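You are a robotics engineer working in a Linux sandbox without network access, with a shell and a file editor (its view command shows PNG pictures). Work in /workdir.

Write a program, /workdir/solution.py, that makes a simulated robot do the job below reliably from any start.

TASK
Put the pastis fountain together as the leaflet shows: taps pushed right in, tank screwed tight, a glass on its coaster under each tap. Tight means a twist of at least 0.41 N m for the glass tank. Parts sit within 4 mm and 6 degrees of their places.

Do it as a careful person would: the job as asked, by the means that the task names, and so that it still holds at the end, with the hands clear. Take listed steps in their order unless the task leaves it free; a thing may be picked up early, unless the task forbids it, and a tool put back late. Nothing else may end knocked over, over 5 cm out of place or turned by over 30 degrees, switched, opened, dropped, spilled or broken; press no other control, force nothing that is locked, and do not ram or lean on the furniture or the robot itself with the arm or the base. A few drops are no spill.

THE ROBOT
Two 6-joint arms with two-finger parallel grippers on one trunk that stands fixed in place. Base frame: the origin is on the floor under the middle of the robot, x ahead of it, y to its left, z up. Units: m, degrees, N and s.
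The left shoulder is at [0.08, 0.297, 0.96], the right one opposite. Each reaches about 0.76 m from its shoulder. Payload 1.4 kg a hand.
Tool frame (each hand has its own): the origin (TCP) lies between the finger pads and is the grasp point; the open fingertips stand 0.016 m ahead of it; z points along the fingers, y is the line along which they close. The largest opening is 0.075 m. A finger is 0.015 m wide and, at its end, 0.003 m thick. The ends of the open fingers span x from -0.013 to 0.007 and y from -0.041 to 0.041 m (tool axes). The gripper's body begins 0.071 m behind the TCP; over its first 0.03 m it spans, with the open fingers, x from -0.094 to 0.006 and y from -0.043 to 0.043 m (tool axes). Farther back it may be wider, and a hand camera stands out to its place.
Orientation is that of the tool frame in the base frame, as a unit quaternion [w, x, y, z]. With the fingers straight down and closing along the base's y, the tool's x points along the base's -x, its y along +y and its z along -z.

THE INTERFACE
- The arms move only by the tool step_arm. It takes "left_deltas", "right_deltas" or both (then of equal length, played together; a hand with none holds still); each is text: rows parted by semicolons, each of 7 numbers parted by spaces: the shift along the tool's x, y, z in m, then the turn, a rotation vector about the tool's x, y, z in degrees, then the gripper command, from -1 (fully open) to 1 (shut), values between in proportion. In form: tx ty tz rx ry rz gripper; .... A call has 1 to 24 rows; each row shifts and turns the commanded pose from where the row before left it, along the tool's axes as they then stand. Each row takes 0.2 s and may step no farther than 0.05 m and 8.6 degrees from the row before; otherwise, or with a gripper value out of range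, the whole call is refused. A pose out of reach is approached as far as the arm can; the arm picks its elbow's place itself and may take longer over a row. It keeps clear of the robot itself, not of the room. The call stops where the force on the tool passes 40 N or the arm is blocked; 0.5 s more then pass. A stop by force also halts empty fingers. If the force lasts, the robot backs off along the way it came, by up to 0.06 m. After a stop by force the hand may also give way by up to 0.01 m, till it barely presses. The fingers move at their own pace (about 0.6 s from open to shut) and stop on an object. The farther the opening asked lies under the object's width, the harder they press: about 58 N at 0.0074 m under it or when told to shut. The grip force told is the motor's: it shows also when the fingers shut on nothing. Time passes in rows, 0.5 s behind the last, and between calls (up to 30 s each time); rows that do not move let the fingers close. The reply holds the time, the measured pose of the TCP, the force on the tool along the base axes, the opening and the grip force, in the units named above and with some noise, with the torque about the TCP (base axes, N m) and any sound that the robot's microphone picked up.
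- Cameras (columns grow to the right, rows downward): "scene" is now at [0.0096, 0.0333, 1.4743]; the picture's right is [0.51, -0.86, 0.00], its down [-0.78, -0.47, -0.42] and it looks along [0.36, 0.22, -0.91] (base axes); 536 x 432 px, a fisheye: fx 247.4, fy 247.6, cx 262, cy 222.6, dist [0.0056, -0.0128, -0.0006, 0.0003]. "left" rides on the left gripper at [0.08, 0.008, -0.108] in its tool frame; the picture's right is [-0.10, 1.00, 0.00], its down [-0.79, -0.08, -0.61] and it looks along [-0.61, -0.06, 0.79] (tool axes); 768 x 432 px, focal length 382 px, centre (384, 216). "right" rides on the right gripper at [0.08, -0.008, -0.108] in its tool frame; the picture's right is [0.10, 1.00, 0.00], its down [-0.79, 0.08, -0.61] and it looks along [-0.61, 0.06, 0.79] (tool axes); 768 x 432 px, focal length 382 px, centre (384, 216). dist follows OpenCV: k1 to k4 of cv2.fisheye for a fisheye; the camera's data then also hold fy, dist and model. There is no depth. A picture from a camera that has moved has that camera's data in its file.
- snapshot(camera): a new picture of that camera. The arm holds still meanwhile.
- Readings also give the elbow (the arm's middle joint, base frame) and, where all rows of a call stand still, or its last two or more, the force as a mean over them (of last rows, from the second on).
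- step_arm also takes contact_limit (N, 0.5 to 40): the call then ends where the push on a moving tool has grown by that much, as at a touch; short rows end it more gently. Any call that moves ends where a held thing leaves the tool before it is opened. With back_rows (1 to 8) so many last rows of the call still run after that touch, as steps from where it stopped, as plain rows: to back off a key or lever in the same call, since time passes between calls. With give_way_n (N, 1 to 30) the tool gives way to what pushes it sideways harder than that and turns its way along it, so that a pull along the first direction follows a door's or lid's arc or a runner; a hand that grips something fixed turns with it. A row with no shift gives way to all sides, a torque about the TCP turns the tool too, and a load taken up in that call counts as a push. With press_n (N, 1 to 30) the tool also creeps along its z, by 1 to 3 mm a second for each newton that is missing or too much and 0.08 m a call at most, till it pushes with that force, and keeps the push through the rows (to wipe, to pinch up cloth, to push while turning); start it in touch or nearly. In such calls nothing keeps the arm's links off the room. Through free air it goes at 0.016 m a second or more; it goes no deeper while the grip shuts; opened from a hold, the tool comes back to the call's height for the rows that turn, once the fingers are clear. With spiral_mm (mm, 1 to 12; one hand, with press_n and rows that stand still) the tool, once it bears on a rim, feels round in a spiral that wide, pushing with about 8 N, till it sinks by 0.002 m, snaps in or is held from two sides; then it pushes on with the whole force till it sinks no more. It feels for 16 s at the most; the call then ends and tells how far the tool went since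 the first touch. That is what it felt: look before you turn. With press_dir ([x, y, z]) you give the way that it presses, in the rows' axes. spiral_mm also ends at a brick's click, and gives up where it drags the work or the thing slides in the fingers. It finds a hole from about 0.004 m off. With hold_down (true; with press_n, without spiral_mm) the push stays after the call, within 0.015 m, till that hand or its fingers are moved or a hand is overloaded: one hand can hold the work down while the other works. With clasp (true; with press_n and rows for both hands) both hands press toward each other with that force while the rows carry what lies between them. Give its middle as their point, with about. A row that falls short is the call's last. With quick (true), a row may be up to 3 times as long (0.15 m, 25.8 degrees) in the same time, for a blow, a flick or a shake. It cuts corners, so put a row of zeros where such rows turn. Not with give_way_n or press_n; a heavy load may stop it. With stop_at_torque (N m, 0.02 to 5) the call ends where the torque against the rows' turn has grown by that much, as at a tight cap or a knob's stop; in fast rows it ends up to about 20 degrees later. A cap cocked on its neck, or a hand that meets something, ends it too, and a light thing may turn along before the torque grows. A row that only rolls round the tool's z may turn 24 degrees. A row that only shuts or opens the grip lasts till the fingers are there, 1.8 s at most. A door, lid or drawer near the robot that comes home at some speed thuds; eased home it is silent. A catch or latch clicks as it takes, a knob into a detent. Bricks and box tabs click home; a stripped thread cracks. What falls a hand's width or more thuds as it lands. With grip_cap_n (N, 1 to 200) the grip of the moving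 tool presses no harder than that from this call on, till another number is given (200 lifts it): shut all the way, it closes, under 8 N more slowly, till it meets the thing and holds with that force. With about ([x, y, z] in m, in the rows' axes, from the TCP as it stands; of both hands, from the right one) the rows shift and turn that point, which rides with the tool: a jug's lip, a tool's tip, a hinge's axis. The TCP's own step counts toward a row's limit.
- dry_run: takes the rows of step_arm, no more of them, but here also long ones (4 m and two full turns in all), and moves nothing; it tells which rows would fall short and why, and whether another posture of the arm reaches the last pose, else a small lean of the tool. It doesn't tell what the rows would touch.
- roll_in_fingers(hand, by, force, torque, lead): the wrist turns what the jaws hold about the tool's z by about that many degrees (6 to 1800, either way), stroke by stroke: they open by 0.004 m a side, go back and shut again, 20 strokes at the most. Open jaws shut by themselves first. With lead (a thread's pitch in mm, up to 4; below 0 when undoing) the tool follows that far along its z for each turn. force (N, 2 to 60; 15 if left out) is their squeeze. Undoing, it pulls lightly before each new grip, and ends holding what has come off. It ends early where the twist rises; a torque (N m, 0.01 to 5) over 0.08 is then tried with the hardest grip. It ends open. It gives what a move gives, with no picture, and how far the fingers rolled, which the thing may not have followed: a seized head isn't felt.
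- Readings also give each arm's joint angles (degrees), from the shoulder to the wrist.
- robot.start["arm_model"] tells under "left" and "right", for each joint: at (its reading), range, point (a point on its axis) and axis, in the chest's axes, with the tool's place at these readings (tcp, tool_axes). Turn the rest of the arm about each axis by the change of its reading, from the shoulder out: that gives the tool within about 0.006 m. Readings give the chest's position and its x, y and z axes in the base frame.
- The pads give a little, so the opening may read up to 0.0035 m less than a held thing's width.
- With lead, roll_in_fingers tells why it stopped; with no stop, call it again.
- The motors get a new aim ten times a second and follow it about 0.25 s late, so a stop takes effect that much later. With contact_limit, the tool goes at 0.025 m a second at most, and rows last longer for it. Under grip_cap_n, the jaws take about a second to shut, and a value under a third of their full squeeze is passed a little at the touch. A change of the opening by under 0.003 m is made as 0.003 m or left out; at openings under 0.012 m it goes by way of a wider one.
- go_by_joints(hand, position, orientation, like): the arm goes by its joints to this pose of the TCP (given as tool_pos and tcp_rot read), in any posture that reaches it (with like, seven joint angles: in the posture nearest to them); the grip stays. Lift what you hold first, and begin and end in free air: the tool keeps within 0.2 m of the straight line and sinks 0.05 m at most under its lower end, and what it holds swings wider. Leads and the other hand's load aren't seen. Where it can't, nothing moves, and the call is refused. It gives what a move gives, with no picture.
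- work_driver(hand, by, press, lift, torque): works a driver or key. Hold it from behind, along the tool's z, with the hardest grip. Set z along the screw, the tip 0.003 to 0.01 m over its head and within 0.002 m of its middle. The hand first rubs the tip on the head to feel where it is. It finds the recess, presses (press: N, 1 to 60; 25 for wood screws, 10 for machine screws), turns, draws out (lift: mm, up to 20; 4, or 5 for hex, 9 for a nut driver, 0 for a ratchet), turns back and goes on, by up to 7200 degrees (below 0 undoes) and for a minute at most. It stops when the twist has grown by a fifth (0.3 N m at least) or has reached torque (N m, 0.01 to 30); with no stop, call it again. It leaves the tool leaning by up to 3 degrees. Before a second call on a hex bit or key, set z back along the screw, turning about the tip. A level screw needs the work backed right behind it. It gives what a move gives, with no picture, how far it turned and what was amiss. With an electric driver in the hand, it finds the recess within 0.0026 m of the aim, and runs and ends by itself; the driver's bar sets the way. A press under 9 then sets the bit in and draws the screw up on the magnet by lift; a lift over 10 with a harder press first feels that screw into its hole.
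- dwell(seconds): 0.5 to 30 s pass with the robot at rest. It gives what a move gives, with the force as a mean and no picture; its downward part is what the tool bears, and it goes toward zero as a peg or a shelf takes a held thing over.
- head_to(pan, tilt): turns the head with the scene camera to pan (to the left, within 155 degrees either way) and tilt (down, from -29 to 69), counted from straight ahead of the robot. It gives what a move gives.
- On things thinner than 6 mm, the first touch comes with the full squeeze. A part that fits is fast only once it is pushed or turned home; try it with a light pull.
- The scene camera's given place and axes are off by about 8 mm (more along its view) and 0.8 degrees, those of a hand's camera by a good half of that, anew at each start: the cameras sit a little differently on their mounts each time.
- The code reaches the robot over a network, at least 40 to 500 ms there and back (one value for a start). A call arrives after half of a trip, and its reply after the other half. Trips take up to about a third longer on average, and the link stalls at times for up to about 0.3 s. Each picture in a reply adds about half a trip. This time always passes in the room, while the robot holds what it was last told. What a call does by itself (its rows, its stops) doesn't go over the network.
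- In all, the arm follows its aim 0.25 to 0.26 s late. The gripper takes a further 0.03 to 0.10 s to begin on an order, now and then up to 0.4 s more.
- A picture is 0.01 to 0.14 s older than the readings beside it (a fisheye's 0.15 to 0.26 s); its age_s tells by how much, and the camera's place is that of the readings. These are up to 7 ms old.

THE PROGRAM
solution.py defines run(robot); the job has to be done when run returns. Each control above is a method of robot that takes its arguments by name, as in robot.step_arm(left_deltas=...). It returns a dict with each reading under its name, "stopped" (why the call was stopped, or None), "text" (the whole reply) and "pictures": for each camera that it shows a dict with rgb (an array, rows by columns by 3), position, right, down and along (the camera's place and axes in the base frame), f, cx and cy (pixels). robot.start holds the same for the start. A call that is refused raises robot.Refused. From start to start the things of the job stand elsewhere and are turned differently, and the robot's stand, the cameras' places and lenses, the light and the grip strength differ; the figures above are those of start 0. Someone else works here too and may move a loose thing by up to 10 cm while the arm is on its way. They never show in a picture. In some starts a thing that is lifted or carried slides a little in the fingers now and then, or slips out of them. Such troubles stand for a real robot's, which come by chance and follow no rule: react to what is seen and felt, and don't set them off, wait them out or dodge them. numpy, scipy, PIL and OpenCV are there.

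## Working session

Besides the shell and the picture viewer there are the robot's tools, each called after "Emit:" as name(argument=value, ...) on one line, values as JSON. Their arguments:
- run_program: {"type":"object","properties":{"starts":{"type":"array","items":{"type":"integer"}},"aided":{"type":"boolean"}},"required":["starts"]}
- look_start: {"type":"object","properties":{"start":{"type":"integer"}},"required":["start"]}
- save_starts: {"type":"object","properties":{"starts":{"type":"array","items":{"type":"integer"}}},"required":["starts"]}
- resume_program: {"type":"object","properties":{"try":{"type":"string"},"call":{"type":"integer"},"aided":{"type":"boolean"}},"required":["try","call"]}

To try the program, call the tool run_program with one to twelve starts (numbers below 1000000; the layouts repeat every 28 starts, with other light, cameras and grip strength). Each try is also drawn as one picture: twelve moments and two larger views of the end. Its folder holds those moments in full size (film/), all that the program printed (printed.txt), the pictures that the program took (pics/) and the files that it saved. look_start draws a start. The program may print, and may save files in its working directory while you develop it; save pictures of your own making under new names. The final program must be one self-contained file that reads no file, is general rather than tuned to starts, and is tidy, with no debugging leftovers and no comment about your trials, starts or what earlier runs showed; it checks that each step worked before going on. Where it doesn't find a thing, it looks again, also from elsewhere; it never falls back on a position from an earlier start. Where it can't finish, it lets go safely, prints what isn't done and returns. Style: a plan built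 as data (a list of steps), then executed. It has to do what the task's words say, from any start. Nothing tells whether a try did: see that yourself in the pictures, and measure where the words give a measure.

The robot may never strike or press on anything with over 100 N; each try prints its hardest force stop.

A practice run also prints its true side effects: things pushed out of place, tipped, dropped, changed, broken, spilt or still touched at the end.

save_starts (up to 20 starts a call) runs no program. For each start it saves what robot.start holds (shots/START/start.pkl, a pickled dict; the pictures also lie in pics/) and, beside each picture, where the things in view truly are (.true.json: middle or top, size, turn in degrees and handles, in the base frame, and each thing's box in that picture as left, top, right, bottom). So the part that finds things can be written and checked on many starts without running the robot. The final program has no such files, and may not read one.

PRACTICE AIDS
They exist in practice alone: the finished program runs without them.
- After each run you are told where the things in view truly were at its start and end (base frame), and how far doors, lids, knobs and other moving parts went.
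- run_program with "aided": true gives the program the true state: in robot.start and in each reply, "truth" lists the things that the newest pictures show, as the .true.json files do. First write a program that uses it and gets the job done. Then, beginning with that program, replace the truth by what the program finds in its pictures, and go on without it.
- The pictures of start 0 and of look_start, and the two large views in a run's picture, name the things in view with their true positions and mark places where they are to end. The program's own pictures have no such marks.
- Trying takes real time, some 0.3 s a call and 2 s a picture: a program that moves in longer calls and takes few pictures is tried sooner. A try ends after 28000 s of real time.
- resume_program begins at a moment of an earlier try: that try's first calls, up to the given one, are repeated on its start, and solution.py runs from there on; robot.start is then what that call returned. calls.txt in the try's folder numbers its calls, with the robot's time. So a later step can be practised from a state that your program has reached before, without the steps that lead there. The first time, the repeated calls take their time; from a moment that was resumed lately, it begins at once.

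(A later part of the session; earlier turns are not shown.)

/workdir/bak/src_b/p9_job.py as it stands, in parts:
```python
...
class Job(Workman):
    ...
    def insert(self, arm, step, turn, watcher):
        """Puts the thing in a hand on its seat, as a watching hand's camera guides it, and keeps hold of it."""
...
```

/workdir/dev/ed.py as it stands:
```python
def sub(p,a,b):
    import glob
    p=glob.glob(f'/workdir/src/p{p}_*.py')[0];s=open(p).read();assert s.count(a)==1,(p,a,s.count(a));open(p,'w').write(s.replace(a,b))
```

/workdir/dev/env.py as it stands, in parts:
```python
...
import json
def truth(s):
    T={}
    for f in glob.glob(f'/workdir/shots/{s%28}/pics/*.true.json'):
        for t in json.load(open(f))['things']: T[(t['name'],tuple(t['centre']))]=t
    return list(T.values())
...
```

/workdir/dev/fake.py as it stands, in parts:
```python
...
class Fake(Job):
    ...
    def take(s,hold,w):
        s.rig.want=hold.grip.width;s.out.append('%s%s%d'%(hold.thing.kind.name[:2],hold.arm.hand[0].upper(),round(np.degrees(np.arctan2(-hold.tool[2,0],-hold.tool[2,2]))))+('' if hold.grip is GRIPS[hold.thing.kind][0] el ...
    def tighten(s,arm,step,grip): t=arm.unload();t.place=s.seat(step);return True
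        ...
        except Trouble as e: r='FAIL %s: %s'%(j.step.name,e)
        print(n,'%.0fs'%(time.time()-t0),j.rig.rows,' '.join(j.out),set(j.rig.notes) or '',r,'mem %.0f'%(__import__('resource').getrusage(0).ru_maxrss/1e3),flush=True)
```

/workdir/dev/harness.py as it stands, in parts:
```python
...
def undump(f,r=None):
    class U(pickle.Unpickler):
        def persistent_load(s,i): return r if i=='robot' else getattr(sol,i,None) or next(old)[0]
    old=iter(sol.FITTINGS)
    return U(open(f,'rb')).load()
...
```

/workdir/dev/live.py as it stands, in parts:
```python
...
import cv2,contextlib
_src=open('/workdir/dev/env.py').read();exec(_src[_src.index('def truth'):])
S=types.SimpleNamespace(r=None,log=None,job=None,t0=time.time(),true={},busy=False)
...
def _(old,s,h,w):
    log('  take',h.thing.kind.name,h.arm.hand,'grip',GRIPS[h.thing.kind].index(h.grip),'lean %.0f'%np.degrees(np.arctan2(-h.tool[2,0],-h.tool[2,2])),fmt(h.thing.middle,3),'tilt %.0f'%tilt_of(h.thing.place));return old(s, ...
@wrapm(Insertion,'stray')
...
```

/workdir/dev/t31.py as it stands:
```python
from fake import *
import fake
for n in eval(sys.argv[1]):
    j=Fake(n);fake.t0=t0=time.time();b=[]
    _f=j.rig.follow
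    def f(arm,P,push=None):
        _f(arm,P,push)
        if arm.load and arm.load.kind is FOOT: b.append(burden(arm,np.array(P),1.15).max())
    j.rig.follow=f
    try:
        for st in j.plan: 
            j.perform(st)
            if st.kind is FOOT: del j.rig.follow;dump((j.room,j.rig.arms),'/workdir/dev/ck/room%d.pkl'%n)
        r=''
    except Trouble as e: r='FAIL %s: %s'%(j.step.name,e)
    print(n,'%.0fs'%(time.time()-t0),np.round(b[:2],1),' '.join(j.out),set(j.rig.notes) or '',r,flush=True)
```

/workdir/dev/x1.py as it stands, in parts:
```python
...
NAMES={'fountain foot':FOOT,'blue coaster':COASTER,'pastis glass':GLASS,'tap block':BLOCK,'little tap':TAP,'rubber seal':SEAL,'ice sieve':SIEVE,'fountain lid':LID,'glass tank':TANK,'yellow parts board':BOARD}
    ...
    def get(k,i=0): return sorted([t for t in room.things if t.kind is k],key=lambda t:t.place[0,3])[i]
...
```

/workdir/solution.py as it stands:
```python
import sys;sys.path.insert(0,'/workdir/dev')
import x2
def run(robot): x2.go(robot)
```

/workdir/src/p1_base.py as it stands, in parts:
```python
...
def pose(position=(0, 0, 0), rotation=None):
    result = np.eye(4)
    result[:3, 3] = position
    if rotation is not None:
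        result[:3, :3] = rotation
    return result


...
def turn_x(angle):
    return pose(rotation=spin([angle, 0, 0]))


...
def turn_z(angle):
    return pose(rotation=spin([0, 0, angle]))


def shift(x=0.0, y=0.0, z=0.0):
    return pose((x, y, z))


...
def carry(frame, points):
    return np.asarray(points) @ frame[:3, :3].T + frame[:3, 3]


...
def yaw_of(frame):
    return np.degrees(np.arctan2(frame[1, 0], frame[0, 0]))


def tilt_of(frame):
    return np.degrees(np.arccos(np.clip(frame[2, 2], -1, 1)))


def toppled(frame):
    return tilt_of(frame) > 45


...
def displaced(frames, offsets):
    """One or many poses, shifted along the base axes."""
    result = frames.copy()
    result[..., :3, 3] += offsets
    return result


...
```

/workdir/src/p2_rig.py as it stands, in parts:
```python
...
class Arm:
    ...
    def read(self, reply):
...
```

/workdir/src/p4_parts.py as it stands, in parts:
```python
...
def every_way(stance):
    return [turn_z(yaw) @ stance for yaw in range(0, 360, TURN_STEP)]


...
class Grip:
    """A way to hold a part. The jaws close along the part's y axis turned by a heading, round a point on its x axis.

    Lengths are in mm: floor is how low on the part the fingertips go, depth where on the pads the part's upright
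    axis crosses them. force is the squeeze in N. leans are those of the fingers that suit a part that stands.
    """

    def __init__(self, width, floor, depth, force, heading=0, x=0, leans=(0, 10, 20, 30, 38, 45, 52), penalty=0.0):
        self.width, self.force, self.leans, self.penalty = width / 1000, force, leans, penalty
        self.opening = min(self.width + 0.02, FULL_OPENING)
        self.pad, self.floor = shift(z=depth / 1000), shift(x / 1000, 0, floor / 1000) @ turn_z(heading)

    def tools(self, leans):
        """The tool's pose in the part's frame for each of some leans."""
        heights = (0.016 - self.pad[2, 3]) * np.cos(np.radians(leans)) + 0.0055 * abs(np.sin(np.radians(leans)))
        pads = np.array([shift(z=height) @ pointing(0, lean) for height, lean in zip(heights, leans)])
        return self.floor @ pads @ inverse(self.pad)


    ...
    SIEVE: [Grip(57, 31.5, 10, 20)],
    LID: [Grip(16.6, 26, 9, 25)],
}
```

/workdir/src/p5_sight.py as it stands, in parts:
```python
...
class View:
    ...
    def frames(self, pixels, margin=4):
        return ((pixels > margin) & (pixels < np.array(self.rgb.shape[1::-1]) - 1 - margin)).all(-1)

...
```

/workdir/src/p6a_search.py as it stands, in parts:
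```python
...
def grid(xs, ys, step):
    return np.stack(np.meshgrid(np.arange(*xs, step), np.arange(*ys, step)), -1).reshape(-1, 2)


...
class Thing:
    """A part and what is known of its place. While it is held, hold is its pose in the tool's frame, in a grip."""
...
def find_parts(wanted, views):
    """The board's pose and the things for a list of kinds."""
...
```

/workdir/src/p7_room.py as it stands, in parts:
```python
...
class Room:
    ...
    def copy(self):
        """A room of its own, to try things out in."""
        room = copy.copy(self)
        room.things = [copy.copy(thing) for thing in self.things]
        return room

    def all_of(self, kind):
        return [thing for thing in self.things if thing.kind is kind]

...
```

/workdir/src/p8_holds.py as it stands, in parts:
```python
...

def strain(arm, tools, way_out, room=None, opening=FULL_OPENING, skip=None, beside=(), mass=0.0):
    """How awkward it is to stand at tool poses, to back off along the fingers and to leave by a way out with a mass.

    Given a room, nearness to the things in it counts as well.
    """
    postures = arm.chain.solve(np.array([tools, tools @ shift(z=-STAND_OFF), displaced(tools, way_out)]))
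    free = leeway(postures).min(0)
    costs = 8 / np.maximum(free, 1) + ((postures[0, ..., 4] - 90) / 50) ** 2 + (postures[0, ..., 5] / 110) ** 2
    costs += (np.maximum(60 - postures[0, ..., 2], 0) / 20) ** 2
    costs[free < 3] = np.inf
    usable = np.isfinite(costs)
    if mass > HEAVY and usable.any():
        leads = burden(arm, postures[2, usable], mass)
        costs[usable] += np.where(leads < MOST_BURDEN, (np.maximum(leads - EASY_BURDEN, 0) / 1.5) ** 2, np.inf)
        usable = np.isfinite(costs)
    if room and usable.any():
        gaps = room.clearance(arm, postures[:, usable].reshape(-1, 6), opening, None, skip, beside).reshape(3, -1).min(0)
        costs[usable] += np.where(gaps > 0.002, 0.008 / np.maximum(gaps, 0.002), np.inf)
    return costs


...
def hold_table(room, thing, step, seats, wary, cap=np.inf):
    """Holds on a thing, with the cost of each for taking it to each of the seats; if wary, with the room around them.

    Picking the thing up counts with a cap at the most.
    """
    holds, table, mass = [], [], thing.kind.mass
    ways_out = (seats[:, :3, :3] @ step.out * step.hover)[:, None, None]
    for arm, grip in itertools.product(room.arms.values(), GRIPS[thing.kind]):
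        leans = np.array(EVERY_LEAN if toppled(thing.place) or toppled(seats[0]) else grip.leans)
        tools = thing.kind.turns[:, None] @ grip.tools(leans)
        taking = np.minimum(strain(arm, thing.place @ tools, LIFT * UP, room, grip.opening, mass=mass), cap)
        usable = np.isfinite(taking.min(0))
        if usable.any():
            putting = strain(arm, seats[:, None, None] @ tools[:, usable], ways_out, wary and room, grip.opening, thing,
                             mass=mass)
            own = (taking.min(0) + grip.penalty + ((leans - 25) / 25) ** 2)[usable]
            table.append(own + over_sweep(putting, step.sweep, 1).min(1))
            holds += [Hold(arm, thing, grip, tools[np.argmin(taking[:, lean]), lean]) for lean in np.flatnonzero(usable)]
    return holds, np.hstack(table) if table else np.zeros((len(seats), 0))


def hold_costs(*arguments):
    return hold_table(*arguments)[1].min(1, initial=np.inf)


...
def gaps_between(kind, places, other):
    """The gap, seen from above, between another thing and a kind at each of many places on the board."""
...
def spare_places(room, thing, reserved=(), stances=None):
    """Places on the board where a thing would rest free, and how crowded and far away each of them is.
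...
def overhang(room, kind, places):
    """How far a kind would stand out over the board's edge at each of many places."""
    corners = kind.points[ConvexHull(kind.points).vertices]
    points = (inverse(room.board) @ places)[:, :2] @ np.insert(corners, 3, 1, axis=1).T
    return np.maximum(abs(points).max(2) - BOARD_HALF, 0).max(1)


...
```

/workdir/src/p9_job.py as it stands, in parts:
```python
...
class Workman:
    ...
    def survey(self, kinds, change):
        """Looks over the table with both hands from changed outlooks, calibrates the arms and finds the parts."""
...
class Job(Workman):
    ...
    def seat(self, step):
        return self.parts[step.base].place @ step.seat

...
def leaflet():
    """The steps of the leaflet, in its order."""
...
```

```bash
cd /workdir/dev && sed -n '/^def spare_places/,/^def tipping/p' ../src/p8_holds.py; cat > /tmp/d.py <<'EOF'
import sys;sys.path.insert(0,'/workdir/dev')
from fake import *
room,arms=undump('/workdir/dev/ck/room12.pkl')
g=room.all_of(GLASS)[0]
for yaw in (0,16):
    g.place=shift(.56,-.1,.77)@turn_z(yaw)@turn_x(84)
    st=[turn_z(yaw_of(g.place))];spots=grid((-0.13, 0.11), (-0.39, 0.4), 0.02)
    st=[shift(z=-carry(s, g.kind.points)[:, 2].min()) @ s for s in st]
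    places = room.board @ np.vstack([displaced(np.array(st), [*spot, 0]) for spot in spots])
    G=[gaps_between(GLASS,places,o) for o in room.things if o is not g]
    print([(o.kind.name,int((x>.012).sum())) for o,x in zip([o for o in room.things if o is not g],G)],(overhang(room,GLASS,places)==0).sum())
EOF
python3 /tmp/d.py
```

```text
def spare_places(room, thing, reserved=(), stances=None):
    """Places on the board where a thing would rest free, and how crowded and far away each of them is.

    A round thing is to stand there; another that has fallen over can only be laid down in a better turn.
    """
    if stances is None:
        lying = thing.kind.period and toppled(thing.place)
        stances = sum(thing.kind.lying, []) if lying else [turn_z(yaw_of(thing.place))]
    stances = [shift(z=-carry(stance, thing.kind.points)[:, 2].min()) @ stance for stance in stances]
    spots = grid((-0.13, 0.11), (-0.39, 0.4), 0.02 if len(stances) == 1 else 0.04)
    places = room.board @ np.vstack([displaced(np.array(stances), [*spot, 0]) for spot in spots])
    gaps = np.min([gaps_between(thing.kind, places, other) for other in [*room.things, *reserved] if other is not thing], 0)
    free = (gaps > 0.012) & (overhang(room, thing.kind, places) == 0)
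    if not free.any():
        raise Trouble(f"there is no free spot for the {thing.kind.name}")
    return places[free], 0.08 / gaps[free] + 5 * np.linalg.norm(places[free, :3, 3] - thing.middle, axis=1)


def spare_place(room, thing, reserved=(), onward=()):
    """The cost of moving a thing to a free place on the board, and that place.

    onward lists the thing as it is to be later; the cost of bringing it there is included.
    """
    places, costs = spare_places(room, thing, reserved)
    for wary in (False, True):
        total = costs / 2 + hold_costs(room, thing, ON_BOARD, places, wary) / 2
        total += sum(hold_costs(room, later, ON_BOARD, places, wary) for later in onward)
        best = np.argsort(total)[:16]
        places, costs = places[best], costs[best]
    return MOVE_COST + total.min(), places[0]


def stopover(room, thing, step, seat):
    """The cost of bringing a thing to a seat, and a place where to change hands on the way if that helps, else None."""
    choices = [(hold_costs(room, thing, step, seat[None], True)[0], None)]
    if choices[0][0] > 2 * MOVE_COST + 1 and (thing.kind is not TAP or toppled(thing.place)):
        choices.append(spare_place(room, thing, onward=[Thing(thing.kind, seat @ shift(*step.out * (step.hover - LIFT)))]))
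    return min(choices, key=lambda own: own[0])


def tipping_place(room, thing):
[('foot', 0), ('coaster', 0), ('coaster', 0), ('glass', 0), ('block', 0), ('tap', 0), ('tap', 0), ('seal', 0), ('sieve', 0), ('lid', 0), ('tank', 0), ('holder', 0), ('holder', 0), ('holder', 0), ('stud', 0)] 480
[('foot', 0), ('coaster', 0), ('coaster', 0), ('glass', 0), ('block', 0), ('tap', 0), ('tap', 0), ('seal', 0), ('sieve', 0), ('lid', 0), ('tank', 0), ('holder', 0), ('holder', 0), ('holder', 0), ('stud', 0)] 480
```

```bash
cd /workdir/dev && python3 - <<'EOF'
from ed import sub
sub(3,'''        self.walls = ConvexHull(np.vstack([self.corners, self.corners * [-1, 1]])).equations
''','''        hull = ConvexHull(np.vstack([self.corners, self.corners * [-1, 1]]))
        self.walls = np.vstack([hull.equations, [1, 0, -self.corners[:, 0].max()]])
''')
sub(4,', 0.04, 0.62, tilts=[126])',', 0.04, 0.62)')
sub(4,'''def squares(*levels):''','''BULGES = np.array([(84, 0, -113, 24), (-84, 27, -62, 11), (-84, -27, -62, 11)]) / 1000  # where a leaning hand gets lowest


def squares(*levels):''')
sub(8,'''    costs[free < 3] = np.inf
''','''    lowest = (tools[..., 2, :3] @ BULGES[:, :3].T - BULGES[:, 3]).min(-1) + tools[..., 2, 3]
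    costs[(free < 3) | (lowest < BOARD_HEIGHT - BOARD_THICKNESS * bool(room))] = np.inf
''')
sub(8,'''def spare_place(room, thing, reserved=(), onward=()):
    """The cost of moving a thing to a free place on the board, and that place.

    onward lists the thing as it is to be later; the cost of bringing it there is included.
    """
    places, costs = spare_places(room, thing, reserved)
    for wary in (False, True):
        total = costs / 2 + hold_costs(room, thing, ON_BOARD, places, wary) / 2
        total += sum(hold_costs(room, later, ON_BOARD, places, wary) for later in onward)
        best = np.argsort(total)[:16]
        places, costs = places[best], costs[best]
    return MOVE_COST + total.min(), places[0]
''','''def onward_cost(room, thing, place, step, seat):
    """The cost of taking a thing to a seat, were it at another place."""
    trial = room.copy()
    own = trial.things[room.things.index(thing)]
    own.place, own.on_stand = place, False
    return hold_costs(trial, own, step, seat[None], True)[0]


def spare_place(room, thing, reserved=(), step=None, seat=None):
    """The cost of moving a thing to a free place on the board, and on from there to a step's seat; and that place."""
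    places, costs = spare_places(room, thing, reserved)
    rough = costs / 2 + hold_costs(room, thing, ON_BOARD, places, False) / 2
    if step:
        rough += hold_costs(room, Thing(thing.kind, seat @ pose(step.out * step.depth)), ON_BOARD, places, False)
    for best in np.array_split(np.argsort(rough)[:100], 10):
        total = costs[best] / 2 + hold_costs(room, thing, ON_BOARD, places[best], True) / 2
        for index in np.flatnonzero(np.isfinite(total) * bool(step)):
            total[index] += onward_cost(room, thing, places[best[index]], step, seat)
        if np.isfinite(total).any():
            return MOVE_COST + total.min(), places[best[np.argmin(total)]]
    return np.inf, places[0]
''')
sub(8,'''spare_place(room, thing, onward=[Thing(thing.kind, seat @ shift(*step.out * (step.hover - LIFT)))]))''','''spare_place(room, thing, (), step, seat))''')
sub(8,'''    for best in np.array_split(np.argsort(rough)[:100], 10):
''','''    order = np.argsort(rough)[:min(np.isfinite(rough).sum(), 96)]
    for best in (order[first:first + 12] for first in range(0, len(order), 12)):
''')
EOF
(OMP_NUM_THREADS=1 python3 t34.py "[0,2,3,7,12,13,21,24]" "[7]" > /tmp/f1.txt 2>&1 &
OMP_NUM_THREADS=1 python3 t34.py "[0,2,3,12,13,7]" "[4,6]" > /tmp/f2.txt 2>&1; wait); cat /tmp/f1.txt /tmp/f2.txt
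```

```text
0 second tap [ 0.49 -0.14] -97/76 6s taR84 taL84   mem 143
2 second tap [ 0.38 -0.14] 138/76 4s taR-28/1 taL-28/1   mem 152
3 second tap [ 0.45 -0.27] -113/76 30s taR68 taR36 fell taR-28 taR36/1   mem 418
7 second tap [ 0.31 -0.06] 129/76 28s   FAIL no hand can bring the tap to its place mem 536
12 second tap [ 0.59 -0.16] 82/76 15s   FAIL no hand can bring the tap to its place mem 536
13 second tap [ 0.5  -0.04] 146/76 4s taR-36/1 taL44   mem 536
21 second tap [ 0.41 -0.34] -21/76 23s taR-28 fell taR44   mem 536
24 second tap [ 0.41 -0.05] 180/76 21s   FAIL no hand can bring the tap to its place mem 579
0 second glass [ 0.53 -0.01] 6/84 2s glR68   mem 111
0 first tap [ 0.45 -0.2 ] -66/76 34s taR68 taR36 fell taR-28 taL-28   mem 432
2 second glass [ 0.47 -0.01] -49/84 2s glL60   mem 432
2 first tap [ 0.51 -0.06] -40/76 4s taR92   mem 432
3 second glass [0.55 0.25] -154/84 0s   FAIL no hand can bring the glass to its place mem 432
3 first tap [ 0.46 -0.22] -136/76 5s taR20   mem 432
12 second glass [ 0.51 -0.09] -77/84 2s glL44   mem 432
12 first tap [ 0.42 -0.23] -73/76 10s taR-28 taL44/1   mem 432
13 second glass [0.57 0.1 ] -151/84 4s glL-44 glL30   mem 432
13 first tap [ 0.47 -0.17] 72/76 8s taL52/2 wl220   mem 432
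7 second glass [0.51 0.  ] -134/84 5s glR76   mem 432
7 first tap [ 0.49 -0.15] -16/76 10s taL20/2 wl214   mem 432
```

```bash
cd /workdir/dev && cat >> t34.py <<'EOF'
    if r.startswith('FAIL'):
        for arm in arms.values():
            for gi,g in enumerate(GRIPS[t.kind]):
                T=t.place@(t.kind.turns[:,None]@g.tools(EVERY_LEAN));a=strain(arm,T,LIFT*UP).min(0);b=strain(arm,T,LIFT*UP,room,g.opening).min(0)
                if np.isfinite(a).any(): print('    ',arm.hand,gi,'reach',np.array(EVERY_LEAN)[np.isfinite(a)],'clear',np.array(EVERY_LEAN)[np.isfinite(b)])
        print('     near',[(o.kind.name,int(1e3*gaps_between(t.kind,t.place[None],o)[0])) for o in room.things if o is not t and gaps_between(t.kind,t.place[None],o)[0]<.05],np.round(t.place[2,:3],1))
EOF
(OMP_NUM_THREADS=1 python3 t34.py "[0,2,3,7,12,13,21,24]" "[7]" > /tmp/f1.txt 2>&1 &
OMP_NUM_THREADS=1 python3 t34.py "[14,15,16,17,18,19,20,22]" "[7]" 5 > /tmp/f2.txt 2>&1; wait); cat /tmp/f1.txt /tmp/f2.txt
```

```text
0 second tap [ 0.49 -0.14] -97/76 7s taR84 taL84   mem 143
2 second tap [ 0.38 -0.14] 138/76 5s taR-28/1 taL-28/1   mem 152
3 second tap [ 0.45 -0.27] -113/76 36s taR68 taR36 fell taR-28 taR36/1   mem 418
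7 second tap [ 0.31 -0.06] 129/76 37s   FAIL no hand can bring the tap to its place mem 536
     left 0 reach [-52 -44 -36 -28] clear [-52 -44 -36]
     left 1 reach [36 44 52 60 68 76 84 92] clear [60 68 76 84 92]
     left 3 reach [28 36] clear []
     right 1 reach [60 68 76 84 92] clear [60 68 76 84 92]
     near [('holder', 17)] [0.  1.  0.2]
12 second tap [ 0.59 -0.16] 82/76 20s   FAIL no hand can bring the tap to its place mem 536
     near [('holder', 35)] [0.  1.  0.2]
13 second tap [ 0.5  -0.04] 146/76 4s taR-36/1 taL44   mem 536
21 second tap [ 0.41 -0.34] -21/76 33s taR-28 fell taR44   mem 536
24 second tap [ 0.41 -0.05] 180/76 28s   FAIL no hand can bring the tap to its place mem 579
     left 0 reach [84 92] clear []
     right 0 reach [36 44 52 60] clear []
     right 1 reach [-52 -44 -36 -28] clear []
     right 3 reach [20] clear []
     near [('holder', 7), ('holder', 32)] [ 0.  -1.   0.2]
14 second tap [ 0.48 -0.17] 84/76 34s taR76/1 taR44/1 fell taR-36/1 taL60   mem 380
15 second tap [ 0.52 -0.25] -37/76 19s   FAIL no hand can bring the tap to its place mem 409
     right 0 reach [76 84 92] clear []
     near [('sieve', 14), ('holder', 36), ('holder', 5)] [ 0.  -1.   0.2]
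16 second tap [ 0.34 -0.14] -179/76 34s   FAIL no hand can bring the tap to its place mem 604
     left 0 reach [-52 -44 -36 -28] clear []
     right 1 reach [36 44 52 60 68 76 84 92] clear []
     near [('lid', 34), ('holder', 8)] [0.  1.  0.2]
17 second tap [ 0.59 -0.08] -160/76 24s   FAIL no hand can bring the tap to its place mem 604
     right 3 reach [28 36] clear []
     near [('holder', 30)] [ 0.  -1.   0.2]
18 second tap [ 0.34 -0.3 ] -139/76 33s taR44 fell taR-28 taR36/1   mem 604
19 second tap [ 0.49 -0.27] -23/76 6s taR60 taL-28/1   mem 604
20 second tap [ 0.48 -0.11] 177/76 18s   FAIL no hand can bring the tap to its place mem 604
     right 0 reach [36 44 52 60 68 76 84] clear []
     right 1 reach [-52 -44 -36 -28] clear []
     right 3 reach [20 28] clear []
     near [('holder', 15), ('holder', 23)] [ 0.  -1.   0.2]
22 second tap [ 0.59 -0.13] -40/76 13s   FAIL no hand can bring the tap to its place mem 604
     right 0 reach [-52 -44 -36 -28] clear []
     near [('holder', 6)] [0.  1.  0.2]
```

```bash
cd /workdir/dev && python3 - <<'EOF'
from ed import sub
sub(4,'''    axis crosses them. force is the squeeze in N. leans are those of the fingers that suit a part that stands.
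    """

    def __init__(self, width, floor, depth, force, heading=0, x=0, leans=(0, 10, 20, 30, 38, 45, 52), penalty=0.0):
''','''    axis crosses them. force is the squeeze in N. leans are those of the fingers that suit a part that stands.
    All this is given in a frame on the part, if not in its own.
    """

    def __init__(self, width, floor, depth, force, heading=0, x=0, leans=(0, 10, 20, 30, 38, 45, 52), penalty=0.0,
                 frame=np.eye(4)):
''')
sub(4,'shift(x / 1000, 0, floor / 1000) @ turn_z(heading)','frame @ shift(x / 1000, 0, floor / 1000) @ turn_z(heading)')
sub(4,'''    LID: [Grip(16.6, 26, 9, 25)],
}''','''    LID: [Grip(16.6, 26, 9, 25)],
}
SIDE_GRIPS = {TAP: [Grip(width, floor, 11, 40, heading, x, penalty=1.5, frame=shift(z=middle / 1000) @ turn_x(roll))
                    for width, floor, x, middle in ((33, -5, 20, 10.5), (9, -4.5, -9, 0))
                    for roll in (90, -90) for heading in (0, 180)]}  # further ways to hold a part that has fallen over''')
sub(8,'''def strain(arm,''','''def scrapes(tools, opening, level):
    """Whether the hand, at each of many tool poses, leans so far that it gets under a level."""
    bulges = np.array([(0.084, 0, -0.113), (-0.084, opening / 2 + 0.014, -0.062), (-0.084, -opening / 2 - 0.014, -0.062)])
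    return (tools[..., 2, :3] @ bulges.T - [0.024, 0.011, 0.011]).min(-1) + tools[..., 2, 3] < level


def strain(arm,''')
sub(8,'''    lowest = (tools[..., 2, :3] @ BULGES[:, :3].T - BULGES[:, 3]).min(-1) + tools[..., 2, 3]
    costs[(free < 3) | (lowest < BOARD_HEIGHT - BOARD_THICKNESS * bool(room))] = np.inf
''','''    costs[(free < 3) | scrapes(tools, opening, BOARD_HEIGHT - BOARD_THICKNESS * bool(room))] = np.inf
''')
sub(4,'''BULGES = np.array([(84, 0, -113, 24), (-84, 27, -62, 11), (-84, -27, -62, 11)]) / 1000  # where a leaning hand gets lowest


''','')
sub(8,'''    for arm, grip in itertools.product(room.arms.values(), GRIPS[thing.kind]):
        leans = np.array(EVERY_LEAN if toppled(thing.place) or toppled(seats[0]) else grip.leans)
        tools = thing.kind.turns[:, None] @ grip.tools(leans)
        taking = np.minimum(strain(arm, thing.place @ tools, LIFT * UP, room, grip.opening, mass=mass), cap)
''','''    fallen = toppled(thing.place) or toppled(seats[0])
    for arm, grip in itertools.product(room.arms.values(), GRIPS[thing.kind] + SIDE_GRIPS.get(thing.kind, []) * fallen):
        leans = np.array(EVERY_LEAN if fallen else grip.leans)
        tools = thing.kind.turns[:, None] @ grip.tools(leans)
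        taking = np.minimum(strain(arm, thing.place @ tools, LIFT * UP, room, grip.opening, mass=mass),
                            np.where(scrapes(thing.place @ tools, grip.opening, BOARD_HEIGHT), np.inf, cap))
''')
sub(1,'    return tilt_of(frame) > 45','    return bool(tilt_of(frame) > 45)')
for f in ('fake.py','live.py'):
    s=open(f).read()
    s=s.replace("GRIPS[hold.thing.kind].index(hold.grip)","(GRIPS[hold.thing.kind]+SIDE_GRIPS[TAP]).index(hold.grip)").replace("GRIPS[h.thing.kind].index(h.grip)","(GRIPS[h.thing.kind]+SIDE_GRIPS[TAP]).index(h.grip)")
    open(f,'w').write(s)
s=open('t34.py').read().replace("enumerate(GRIPS[t.kind])","enumerate(GRIPS[t.kind]+SIDE_GRIPS.get(t.kind,[]))").replace("if np.isfinite(a).any(): print","if np.isfinite(b).any(): print");open('t34.py','w').write(s)
EOF
(OMP_NUM_THREADS=1 timeout 560 python3 t34.py "[0,2,3,7,12,13,21,24]" "[7]" > /tmp/f1.txt 2>&1 &
OMP_NUM_THREADS=1 timeout 560 python3 t34.py "[14,15,16,17,18,19,20,22]" "[7]" 5 > /tmp/f2.txt 2>&1; wait); cat /tmp/f1.txt /tmp/f2.txt
```

```text
0 second tap [ 0.49 -0.14] -97/76 8s taL20/8 taL44   mem 143
2 second tap [ 0.38 -0.14] 138/76 6s taR-28/1 taL36   mem 152
3 second tap [ 0.45 -0.27] -113/76 14s taR68 taR36 fell taR-28 taR36/1   mem 211
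7 second tap [ 0.31 -0.06] 129/76 16s taR-1/7 wl219   mem 211
12 second tap [ 0.59 -0.16] 82/76 5s   FAIL no hand can bring the tap to its place mem 211
     near [('holder', 35)] [0.  1.  0.2]
13 second tap [ 0.5  -0.04] 146/76 5s taL65/9 taL44   mem 211
21 second tap [ 0.41 -0.34] -21/76 9s taR-28 fell taR44   mem 216
24 second tap [ 0.41 -0.05] 180/76 6s taL57/9 taL36   mem 216
14 second tap [ 0.48 -0.17] 84/76 19s taR76/1 taR44/1 fell taR-28/1 taL36   mem 191
15 second tap [ 0.52 -0.25] -37/76 5s taR20/8 taL36   mem 191
16 second tap [ 0.34 -0.14] -179/76 5s   FAIL no hand can bring the tap to its place mem 226
     near [('lid', 34), ('holder', 8)] [0.  1.  0.2]
17 second tap [ 0.59 -0.08] -160/76 9s taR65/9 taL76   mem 226
18 second tap [ 0.34 -0.3 ] -139/76 12s taR44 fell taR-28 taR36/1   mem 226
19 second tap [ 0.49 -0.27] -23/76 7s taR20/8 taL36   mem 226
20 second tap [ 0.48 -0.11] 177/76 10s taL57/9 taL44   mem 226
22 second tap [ 0.59 -0.13] -40/76 4s   FAIL no hand can bring the tap to its place mem 226
     near [('holder', 6)] [0.  1.  0.2]
```

```bash
cd /workdir/dev && python3 - <<'EOF'
from ed import sub
sub(4,'EVERY_LEAN = range(-52, 93, 8)','EVERY_LEAN = range(-116, 125, 8)')
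sub(4,'(0.016 - self.pad[2, 3]) * np.cos(np.radians(leans)) +','(0.016 - self.pad[2, 3]) * abs(np.cos(np.radians(leans))) +')
sub(8,'((leans - 25) / 25) ** 2)[usable]','np.minimum(((leans - 25) / 25) ** 2, 4))[usable]')
EOF
(OMP_NUM_THREADS=1 timeout 570 python3 t34.py "[0,2,3,7,12,13,21,24]" "[7]" > /tmp/f1.txt 2>&1; OMP_NUM_THREADS=1 timeout 400 python3 t34.py "[14,15,16,17,18,19,20,22]" "[7]" 5 >> /tmp/f1.txt 2>&1;  OMP_NUM_THREADS=1 timeout 200 python3 t34.py "[0,2,3,12]" "[4,5,9,10]" >> /tmp/f1.txt 2>&1 ) &
OMP_NUM_THREADS=1 timeout 570 python3 t31.py "[12,15,20,13,22,26]" > /tmp/f2.txt 2>&1; wait; cat /tmp/f1.txt /tmp/f2.txt
```

```text
0 second tap [ 0.49 -0.14] -97/76 8s taL124 taL44   mem 144
2 second tap [ 0.38 -0.14] 138/76 7s taR-52/1 taL36   mem 156
3 second tap [ 0.45 -0.27] -113/76 14s taR68 taR36 fell taR-68 taR36/1   mem 209
7 second tap [ 0.31 -0.06] 129/76 16s taR-1/7 wl219   mem 209
12 second tap [ 0.59 -0.16] 82/76 21s taR100/1 taR44/1 fell taR-36/1 taL44   mem 209
13 second tap [ 0.5  -0.04] 146/76 4s taR-60/1 taL44   mem 209
21 second tap [ 0.41 -0.34] -21/76 7s taR-36 fell taR44   mem 219
24 second tap [ 0.41 -0.05] 180/76 5s taR-76/1 taL36   mem 219
14 second tap [ 0.48 -0.17] 84/76 18s taR84/1 taR44/1 fell taR-52/1 taL36   mem 193
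15 second tap [ 0.52 -0.25] -37/76 5s taR20/8 taL36   mem 193
16 second tap [ 0.34 -0.14] -179/76 4s   FAIL no hand can bring the tap to its place mem 220
     near [('lid', 34), ('holder', 8)] [0.  1.  0.2]
17 second tap [ 0.59 -0.08] -160/76 7s taR65/9 taL76   mem 220
18 second tap [ 0.34 -0.3 ] -139/76 10s taR44 fell taR-68 taR36/1   mem 220
19 second tap [ 0.49 -0.27] -23/76 5s taR-76/1 taL36   mem 220
20 second tap [ 0.48 -0.11] 177/76 7s taL57/9 taL44   mem 220
22 second tap [ 0.59 -0.13] -40/76 4s   FAIL no hand can bring the tap to its place mem 220
     near [('holder', 6)] [0.  1.  0.2]
0 second glass [ 0.53 -0.01] 6/84 2s glR68   mem 112
0 tap block [0.54 0.43] -142/86 2s blL-76 blL52   mem 147
0 tank [0.5  0.55] 12/84 12s taL36 wr213/213 wr213   mem 336
0 sieve [ 0.58 -0.13] -49/82 4s siR-28 siL45   mem 336
2 second glass [0.48 0.02] 152/84 2s glL-76   mem 336
2 tap block [0.43 0.47] -119/86 2s blL-44   mem 336
2 tank [0.59 0.52] 129/84 0s   FAIL no hand can bring the tank to its place mem 336
     left 0 reach [108 116 124] clear [116 124]
     near [('stud', 30)] [0.  1.  0.1]
2 sieve [ 0.56 -0.23] 82/82 1s siR100   mem 336
3 second glass [0.51 0.17] -60/84 4s glL-52   mem 336
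3 tap block [0.42 0.41] -44/86 3s blL-52 blL52   mem 336
3 tank [0.54 0.41] 54/112 0s   FAIL no hand can bring the tank to its place mem 336
     left 0 reach [-116 -108 -100  -92   92  100  108  116  124] clear [108 116 124]
     near [('stud', 24)] [ 0.   0.9 -0.4]
3 sieve [ 0.37 -0.32] 133/82 2s siR52   mem 336
12 second glass [ 0.56 -0.07] -55/84 4s glR-44   mem 336
12 tap block [0.44 0.5 ] -32/86 3s blL-84 blL52   mem 336
12 tank [0.66 0.42] 97/84 0s   FAIL no hand can bring the tank to its place mem 336
     left 0 reach [124] clear [124]
     near [('stud', 43)] [0.  1.  0.1]
12 sieve [ 0.54 -0.35] 114/82 1s siR92   mem 336
12 62s [12.9 12.5] foL34 (0.53 0.08 39 top30 oh0 26s) coL20 coL30 glL30 glR30 blL30 taL52/2 wl214 taR28/3 wl219 seL30 taL38 wr213/213 wl214 siR52 liR52  
15 61s [12.8 12.7] blL20 foL34/1 (0.52 0.07 40 top30 oh0 27s) coL20 coL30 glL30 glR30 blL30 taL52/2 wl214 taR28/3 wl219 seL30 taL38 wr213/213 wl214 siR52 liR52  
20 69s [12.2 12.1] foL30 (0.51 0.11 0 top32 oh7 37s) coL20 coL30 glL30 glR30 blL30 taL44/2 wr213 taR44/3 wr219 seL30 taL38 wr213/213 wr213 siR52 liR52  
13 86s [8.3 8.2] foL18 (0.55 0.28 40 top30 oh0 53s) coL20 coL30 glL30 glL30 blL20 taL36/2 wl220 taL44 seL20 taL38 wr313/273 wl215 siR30 siL38 liL45  
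22 85s [10.1 10. ] foL25 (0.56 0.18 40 top30 oh0 41s) coL20 coL30 glL30 glR45 blL30 taL44/2 wl214 taR44/3 wl219 seL30 taL38 wr213/213 wl214 siR30 siL38 liL52  
26 62s [7.7 7.7] foL18/1 (0.47 0.15 50 top30 oh0 37s) coL10 coR30 glL20 glR30 blL20 taL28/2 wl214 taL36 seL20 taL30 wr213/213 wl214 siL45 liR52  
```

```bash
cd /workdir/dev && python3 - <<'EOF'
from ed import sub
sub(1,'''def toppled(frame):
    return bool(tilt_of(frame) > 45)''','''def toppled(frames):
    """Whether a pose, or any of many, is nearer to lying than to standing."""
    return bool((frames[..., 2, 2] < 0.7).any())''')
sub(8,'toppled(thing.place) or toppled(seats[0])','toppled(thing.place) or toppled(seats)')
sub(8,'''def hold_costs(*arguments):
    return hold_table(*arguments)[1].min(1, initial=np.inf)
''','''def hold_costs(room, thing, step, seats, wary, cap=np.inf):
    """The cost of the best hold for each of many seats."""
    return np.concatenate([hold_table(room, thing, step, some, wary, cap)[1].min(1, initial=np.inf)
                           for some in np.array_split(seats, len(seats) // 250 + 1)])
''')
sub(8,'''def spare_places(room, thing, reserved=(), stances=None):
    """Places on the board where a thing would rest free, and how crowded and far away each of them is.

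    A round thing is to stand there; another that has fallen over can only be laid down in a better turn.
    """
    if stances is None:
        lying = thing.kind.period and toppled(thing.place)
        stances = sum(thing.kind.lying, []) if lying else [turn_z(yaw_of(thing.place))]
''','''def standing(thing):
    return [turn_z(yaw_of(thing.place))]


def lying(thing):
    """The stances of a thing that has fallen over and is only turned about the upright; none for another."""
    if not toppled(thing.place):
        return []
    return min(thing.kind.lying, key=lambda own: abs(own[0] - thing.place)[2, 1:3] @ [0.05, 1], default=[])


def spare_places(room, thing, stances, reserved=()):
    """Places on the board where a thing would rest free in some stances, and how crowded and far away each is."""
''')
sub(8,'def spare_place(room, thing, reserved=(), step=None, seat=None):','def spare_place(room, thing, stances, reserved=(), step=None, seat=None):')
sub(8,'spare_places(room, thing, reserved)','spare_places(room, thing, stances, reserved)')
sub(8,'''    if choices[0][0] > 2 * MOVE_COST + 1 and (thing.kind is not TAP or toppled(thing.place)):
        choices.append(spare_place(room, thing, (), step, seat))
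''','''    for stances in ([] if thing.kind is TAP else standing(thing), lying(thing)):
        if stances and choices[0][0] > 2 * MOVE_COST + 1:
            choices.append(spare_place(room, thing, stances, (), step, seat))
''')
sub(8,'spare_places(room, thing, stances=every_way(','spare_places(room, thing, every_way(')
sub(8,'spare_place(room, thing, [Thing(FOOT, place)])','spare_place(room, thing, lying(thing) or standing(thing), [Thing(FOOT, place)])')
sub(9,'spare_places(self.room, thing)','spare_places(self.room, thing, lying(thing) or standing(thing))')
EOF
(OMP_NUM_THREADS=1 timeout 500 python3 t34.py "[0,2,3,12,7,13]" "[9,5]" > /tmp/f1.txt 2>&1;  OMP_NUM_THREADS=1 timeout 200 python3 t34.py "[3,12,7]" "[7]" >> /tmp/f1.txt 2>&1 ) &
OMP_NUM_THREADS=1 timeout 570 python3 fake.py "[27,10,11]" > /tmp/f2.txt 2>&1; wait; cat /tmp/f1.txt /tmp/f2.txt
```

```text
0 tank [0.56 0.57] -131/112 18s taL68 wr213/243 wr213   mem 327
0 tap block [0.49 0.41] -97/86 3s blL-84 blL52   mem 327
2 tank [0.55 0.41] -66/52 11s taL28 wr214/214 wr214   mem 342
2 tap block [0.38 0.42] 12/86 1s blL52   mem 342
3 tank [0.54 0.42] -49/52 12s taL28 wr213/213 wr213   mem 452
3 tap block [0.44 0.43] 10/86 4s blL-92 blL52   mem 452
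12 tank [0.63 0.42] -127/112 23s taL68 wr213/243 wl214   mem 452
12 tap block [0.44 0.5 ] 49/86 1s blL68   mem 452
7 tank [0.44 0.55] 129/112 23s taL124 taL68 wr220/243 wl214   mem 452
7 tap block [0.35 0.26] -146/86 1s blL52   mem 452
13 tank [0.56 0.57] -60/52 11s taL36 wr313/273 wl215   mem 452
13 tap block [0.44 0.18] 71/86 1s   FAIL no hand can bring the block to its place mem 452
     near [('foot', 7), ('coaster', 25), ('glass', 26)] [0.  1.  0.1]
3 second tap [ 0.44 -0.28] -97/76 21s taR92 taR36 fell taR-68 taR36/1   mem 135
12 second tap [ 0.51 -0.24] 138/76 8s taR-60/1 taL36   mem 135
7 second tap [ 0.32 -0.12] -113/76 10s taL92 taL44   mem 135
27 73s 760 (0.54 0.23 -115 top-0 oh0 42s) coL10 coL10 glL30 glL20 blL30 taL28 taL36/2 wl214 seL30 taL38 wr243/214 wl214 siL38 liL38   mem 228
10 94s 983 foL18/1 (0.48 0.11 39 top31 oh0 45s) coL10 coR30 glL20 glR30 blL20 taL36/2 wl214 taR28/3 wl220 seL20 taL30 wr213/213 wl214 siR52 liL38   mem 329
11 72s 943 foL25 (0.52 0.10 40 top31 oh0 37s) coL20 coL30 glL30 glR30 blL30 taL44/2 wl214 taR36/3 wl220 seL30 taL38 wr213/213 wl214 siR52 liR52   mem 329
```

```bash
cd /workdir/dev && cp stub.py ../solution.py && cat > t35.py <<'EOF'
from x1 import *
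_src=open('/workdir/dev/env.py').read();exec(_src[_src.index('def truth'):])
for run in sys.argv[1:]:
    V,T,_=undump(glob.glob('/workdir/runs/*_start%s/survey.pkl'%run)[-1]);t0=time.time()
    B,things=find_parts([s.kind for s in leaflet()],V)
    print(run,'%.0fs'%(time.time()-t0),' | '.join('%s %.0f t%.0f'%(t.kind.name,1000*min(np.linalg.norm(c-t.middle) for n,L in T.items() if NAMES[n] is t.kind for c in L),tilt_of(t.place)) for t in things),'mem %.0f'%(__import__('resource').getrusage(0).ru_maxrss/1e3),flush=True)
EOF
(OMP_NUM_THREADS=1 python3 t35.py 198 201 203 > /tmp/f1.txt 2>&1 & OMP_NUM_THREADS=1 python3 t35.py 208 210 212 > /tmp/f2.txt 2>&1; wait); cat /tmp/f1.txt /tmp/f2.txt; cat ../solution.py
```

```text
198 61s glass 5 t2 | block 5 t88 | lid 5 t1 | glass 6 t2 | foot 4 t2 | coaster 5 t2 | tap 5 t1 | coaster 5 t2 | seal 5 t1 | sieve 5 t22 | tap 5 t1 | tank 6 t2 mem 378
201 32s glass 5 t1 | tank 5 t1 | seal 7 t1 | foot 4 t1 | lid 4 t1 | glass 5 t1 | block 7 t1 | sieve 5 t1 | coaster 7 t1 | coaster 7 t19 | tap 7 t1 | tap 5 t1 mem 378
203 29s glass 3 t1 | glass 4 t1 | sieve 3 t1 | foot 3 t1 | tap 4 t1 | coaster 5 t2 | lid 4 t28 | tap 3 t1 | block 5 t1 | seal 4 t0 | coaster 5 t1 | tank 3 t2 mem 378
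208 48s glass 2 t1 | seal 3 t1 | lid 1 t0 | foot 2 t1 | block 3 t1 | glass 1 t0 | sieve 1 t0 | coaster 1 t20 | tank 4 t1 | coaster 2 t1 | tap 1 t0 | tap 1 t1 mem 270
210 32s glass 4 t1 | glass 3 t1 | sieve 4 t1 | seal 5 t1 | foot 3 t1 | block 6 t1 | lid 4 t1 | tank 5 t2 | coaster 6 t1 | tap 4 t1 | tap 5 t2 | coaster 6 t1 mem 272
212 30s glass 1 t1 | glass 2 t1 | sieve 1 t1 | tap 1 t1 | lid 2 t1 | tap 1 t0 | foot 1 t1 | coaster 2 t1 | seal 2 t1 | coaster 2 t1 | tank 3 t1 | block 2 t1 mem 281
import sys;sys.path.insert(0,'/workdir/dev')
import live
def run(robot): live.go(robot, keep=True)
```

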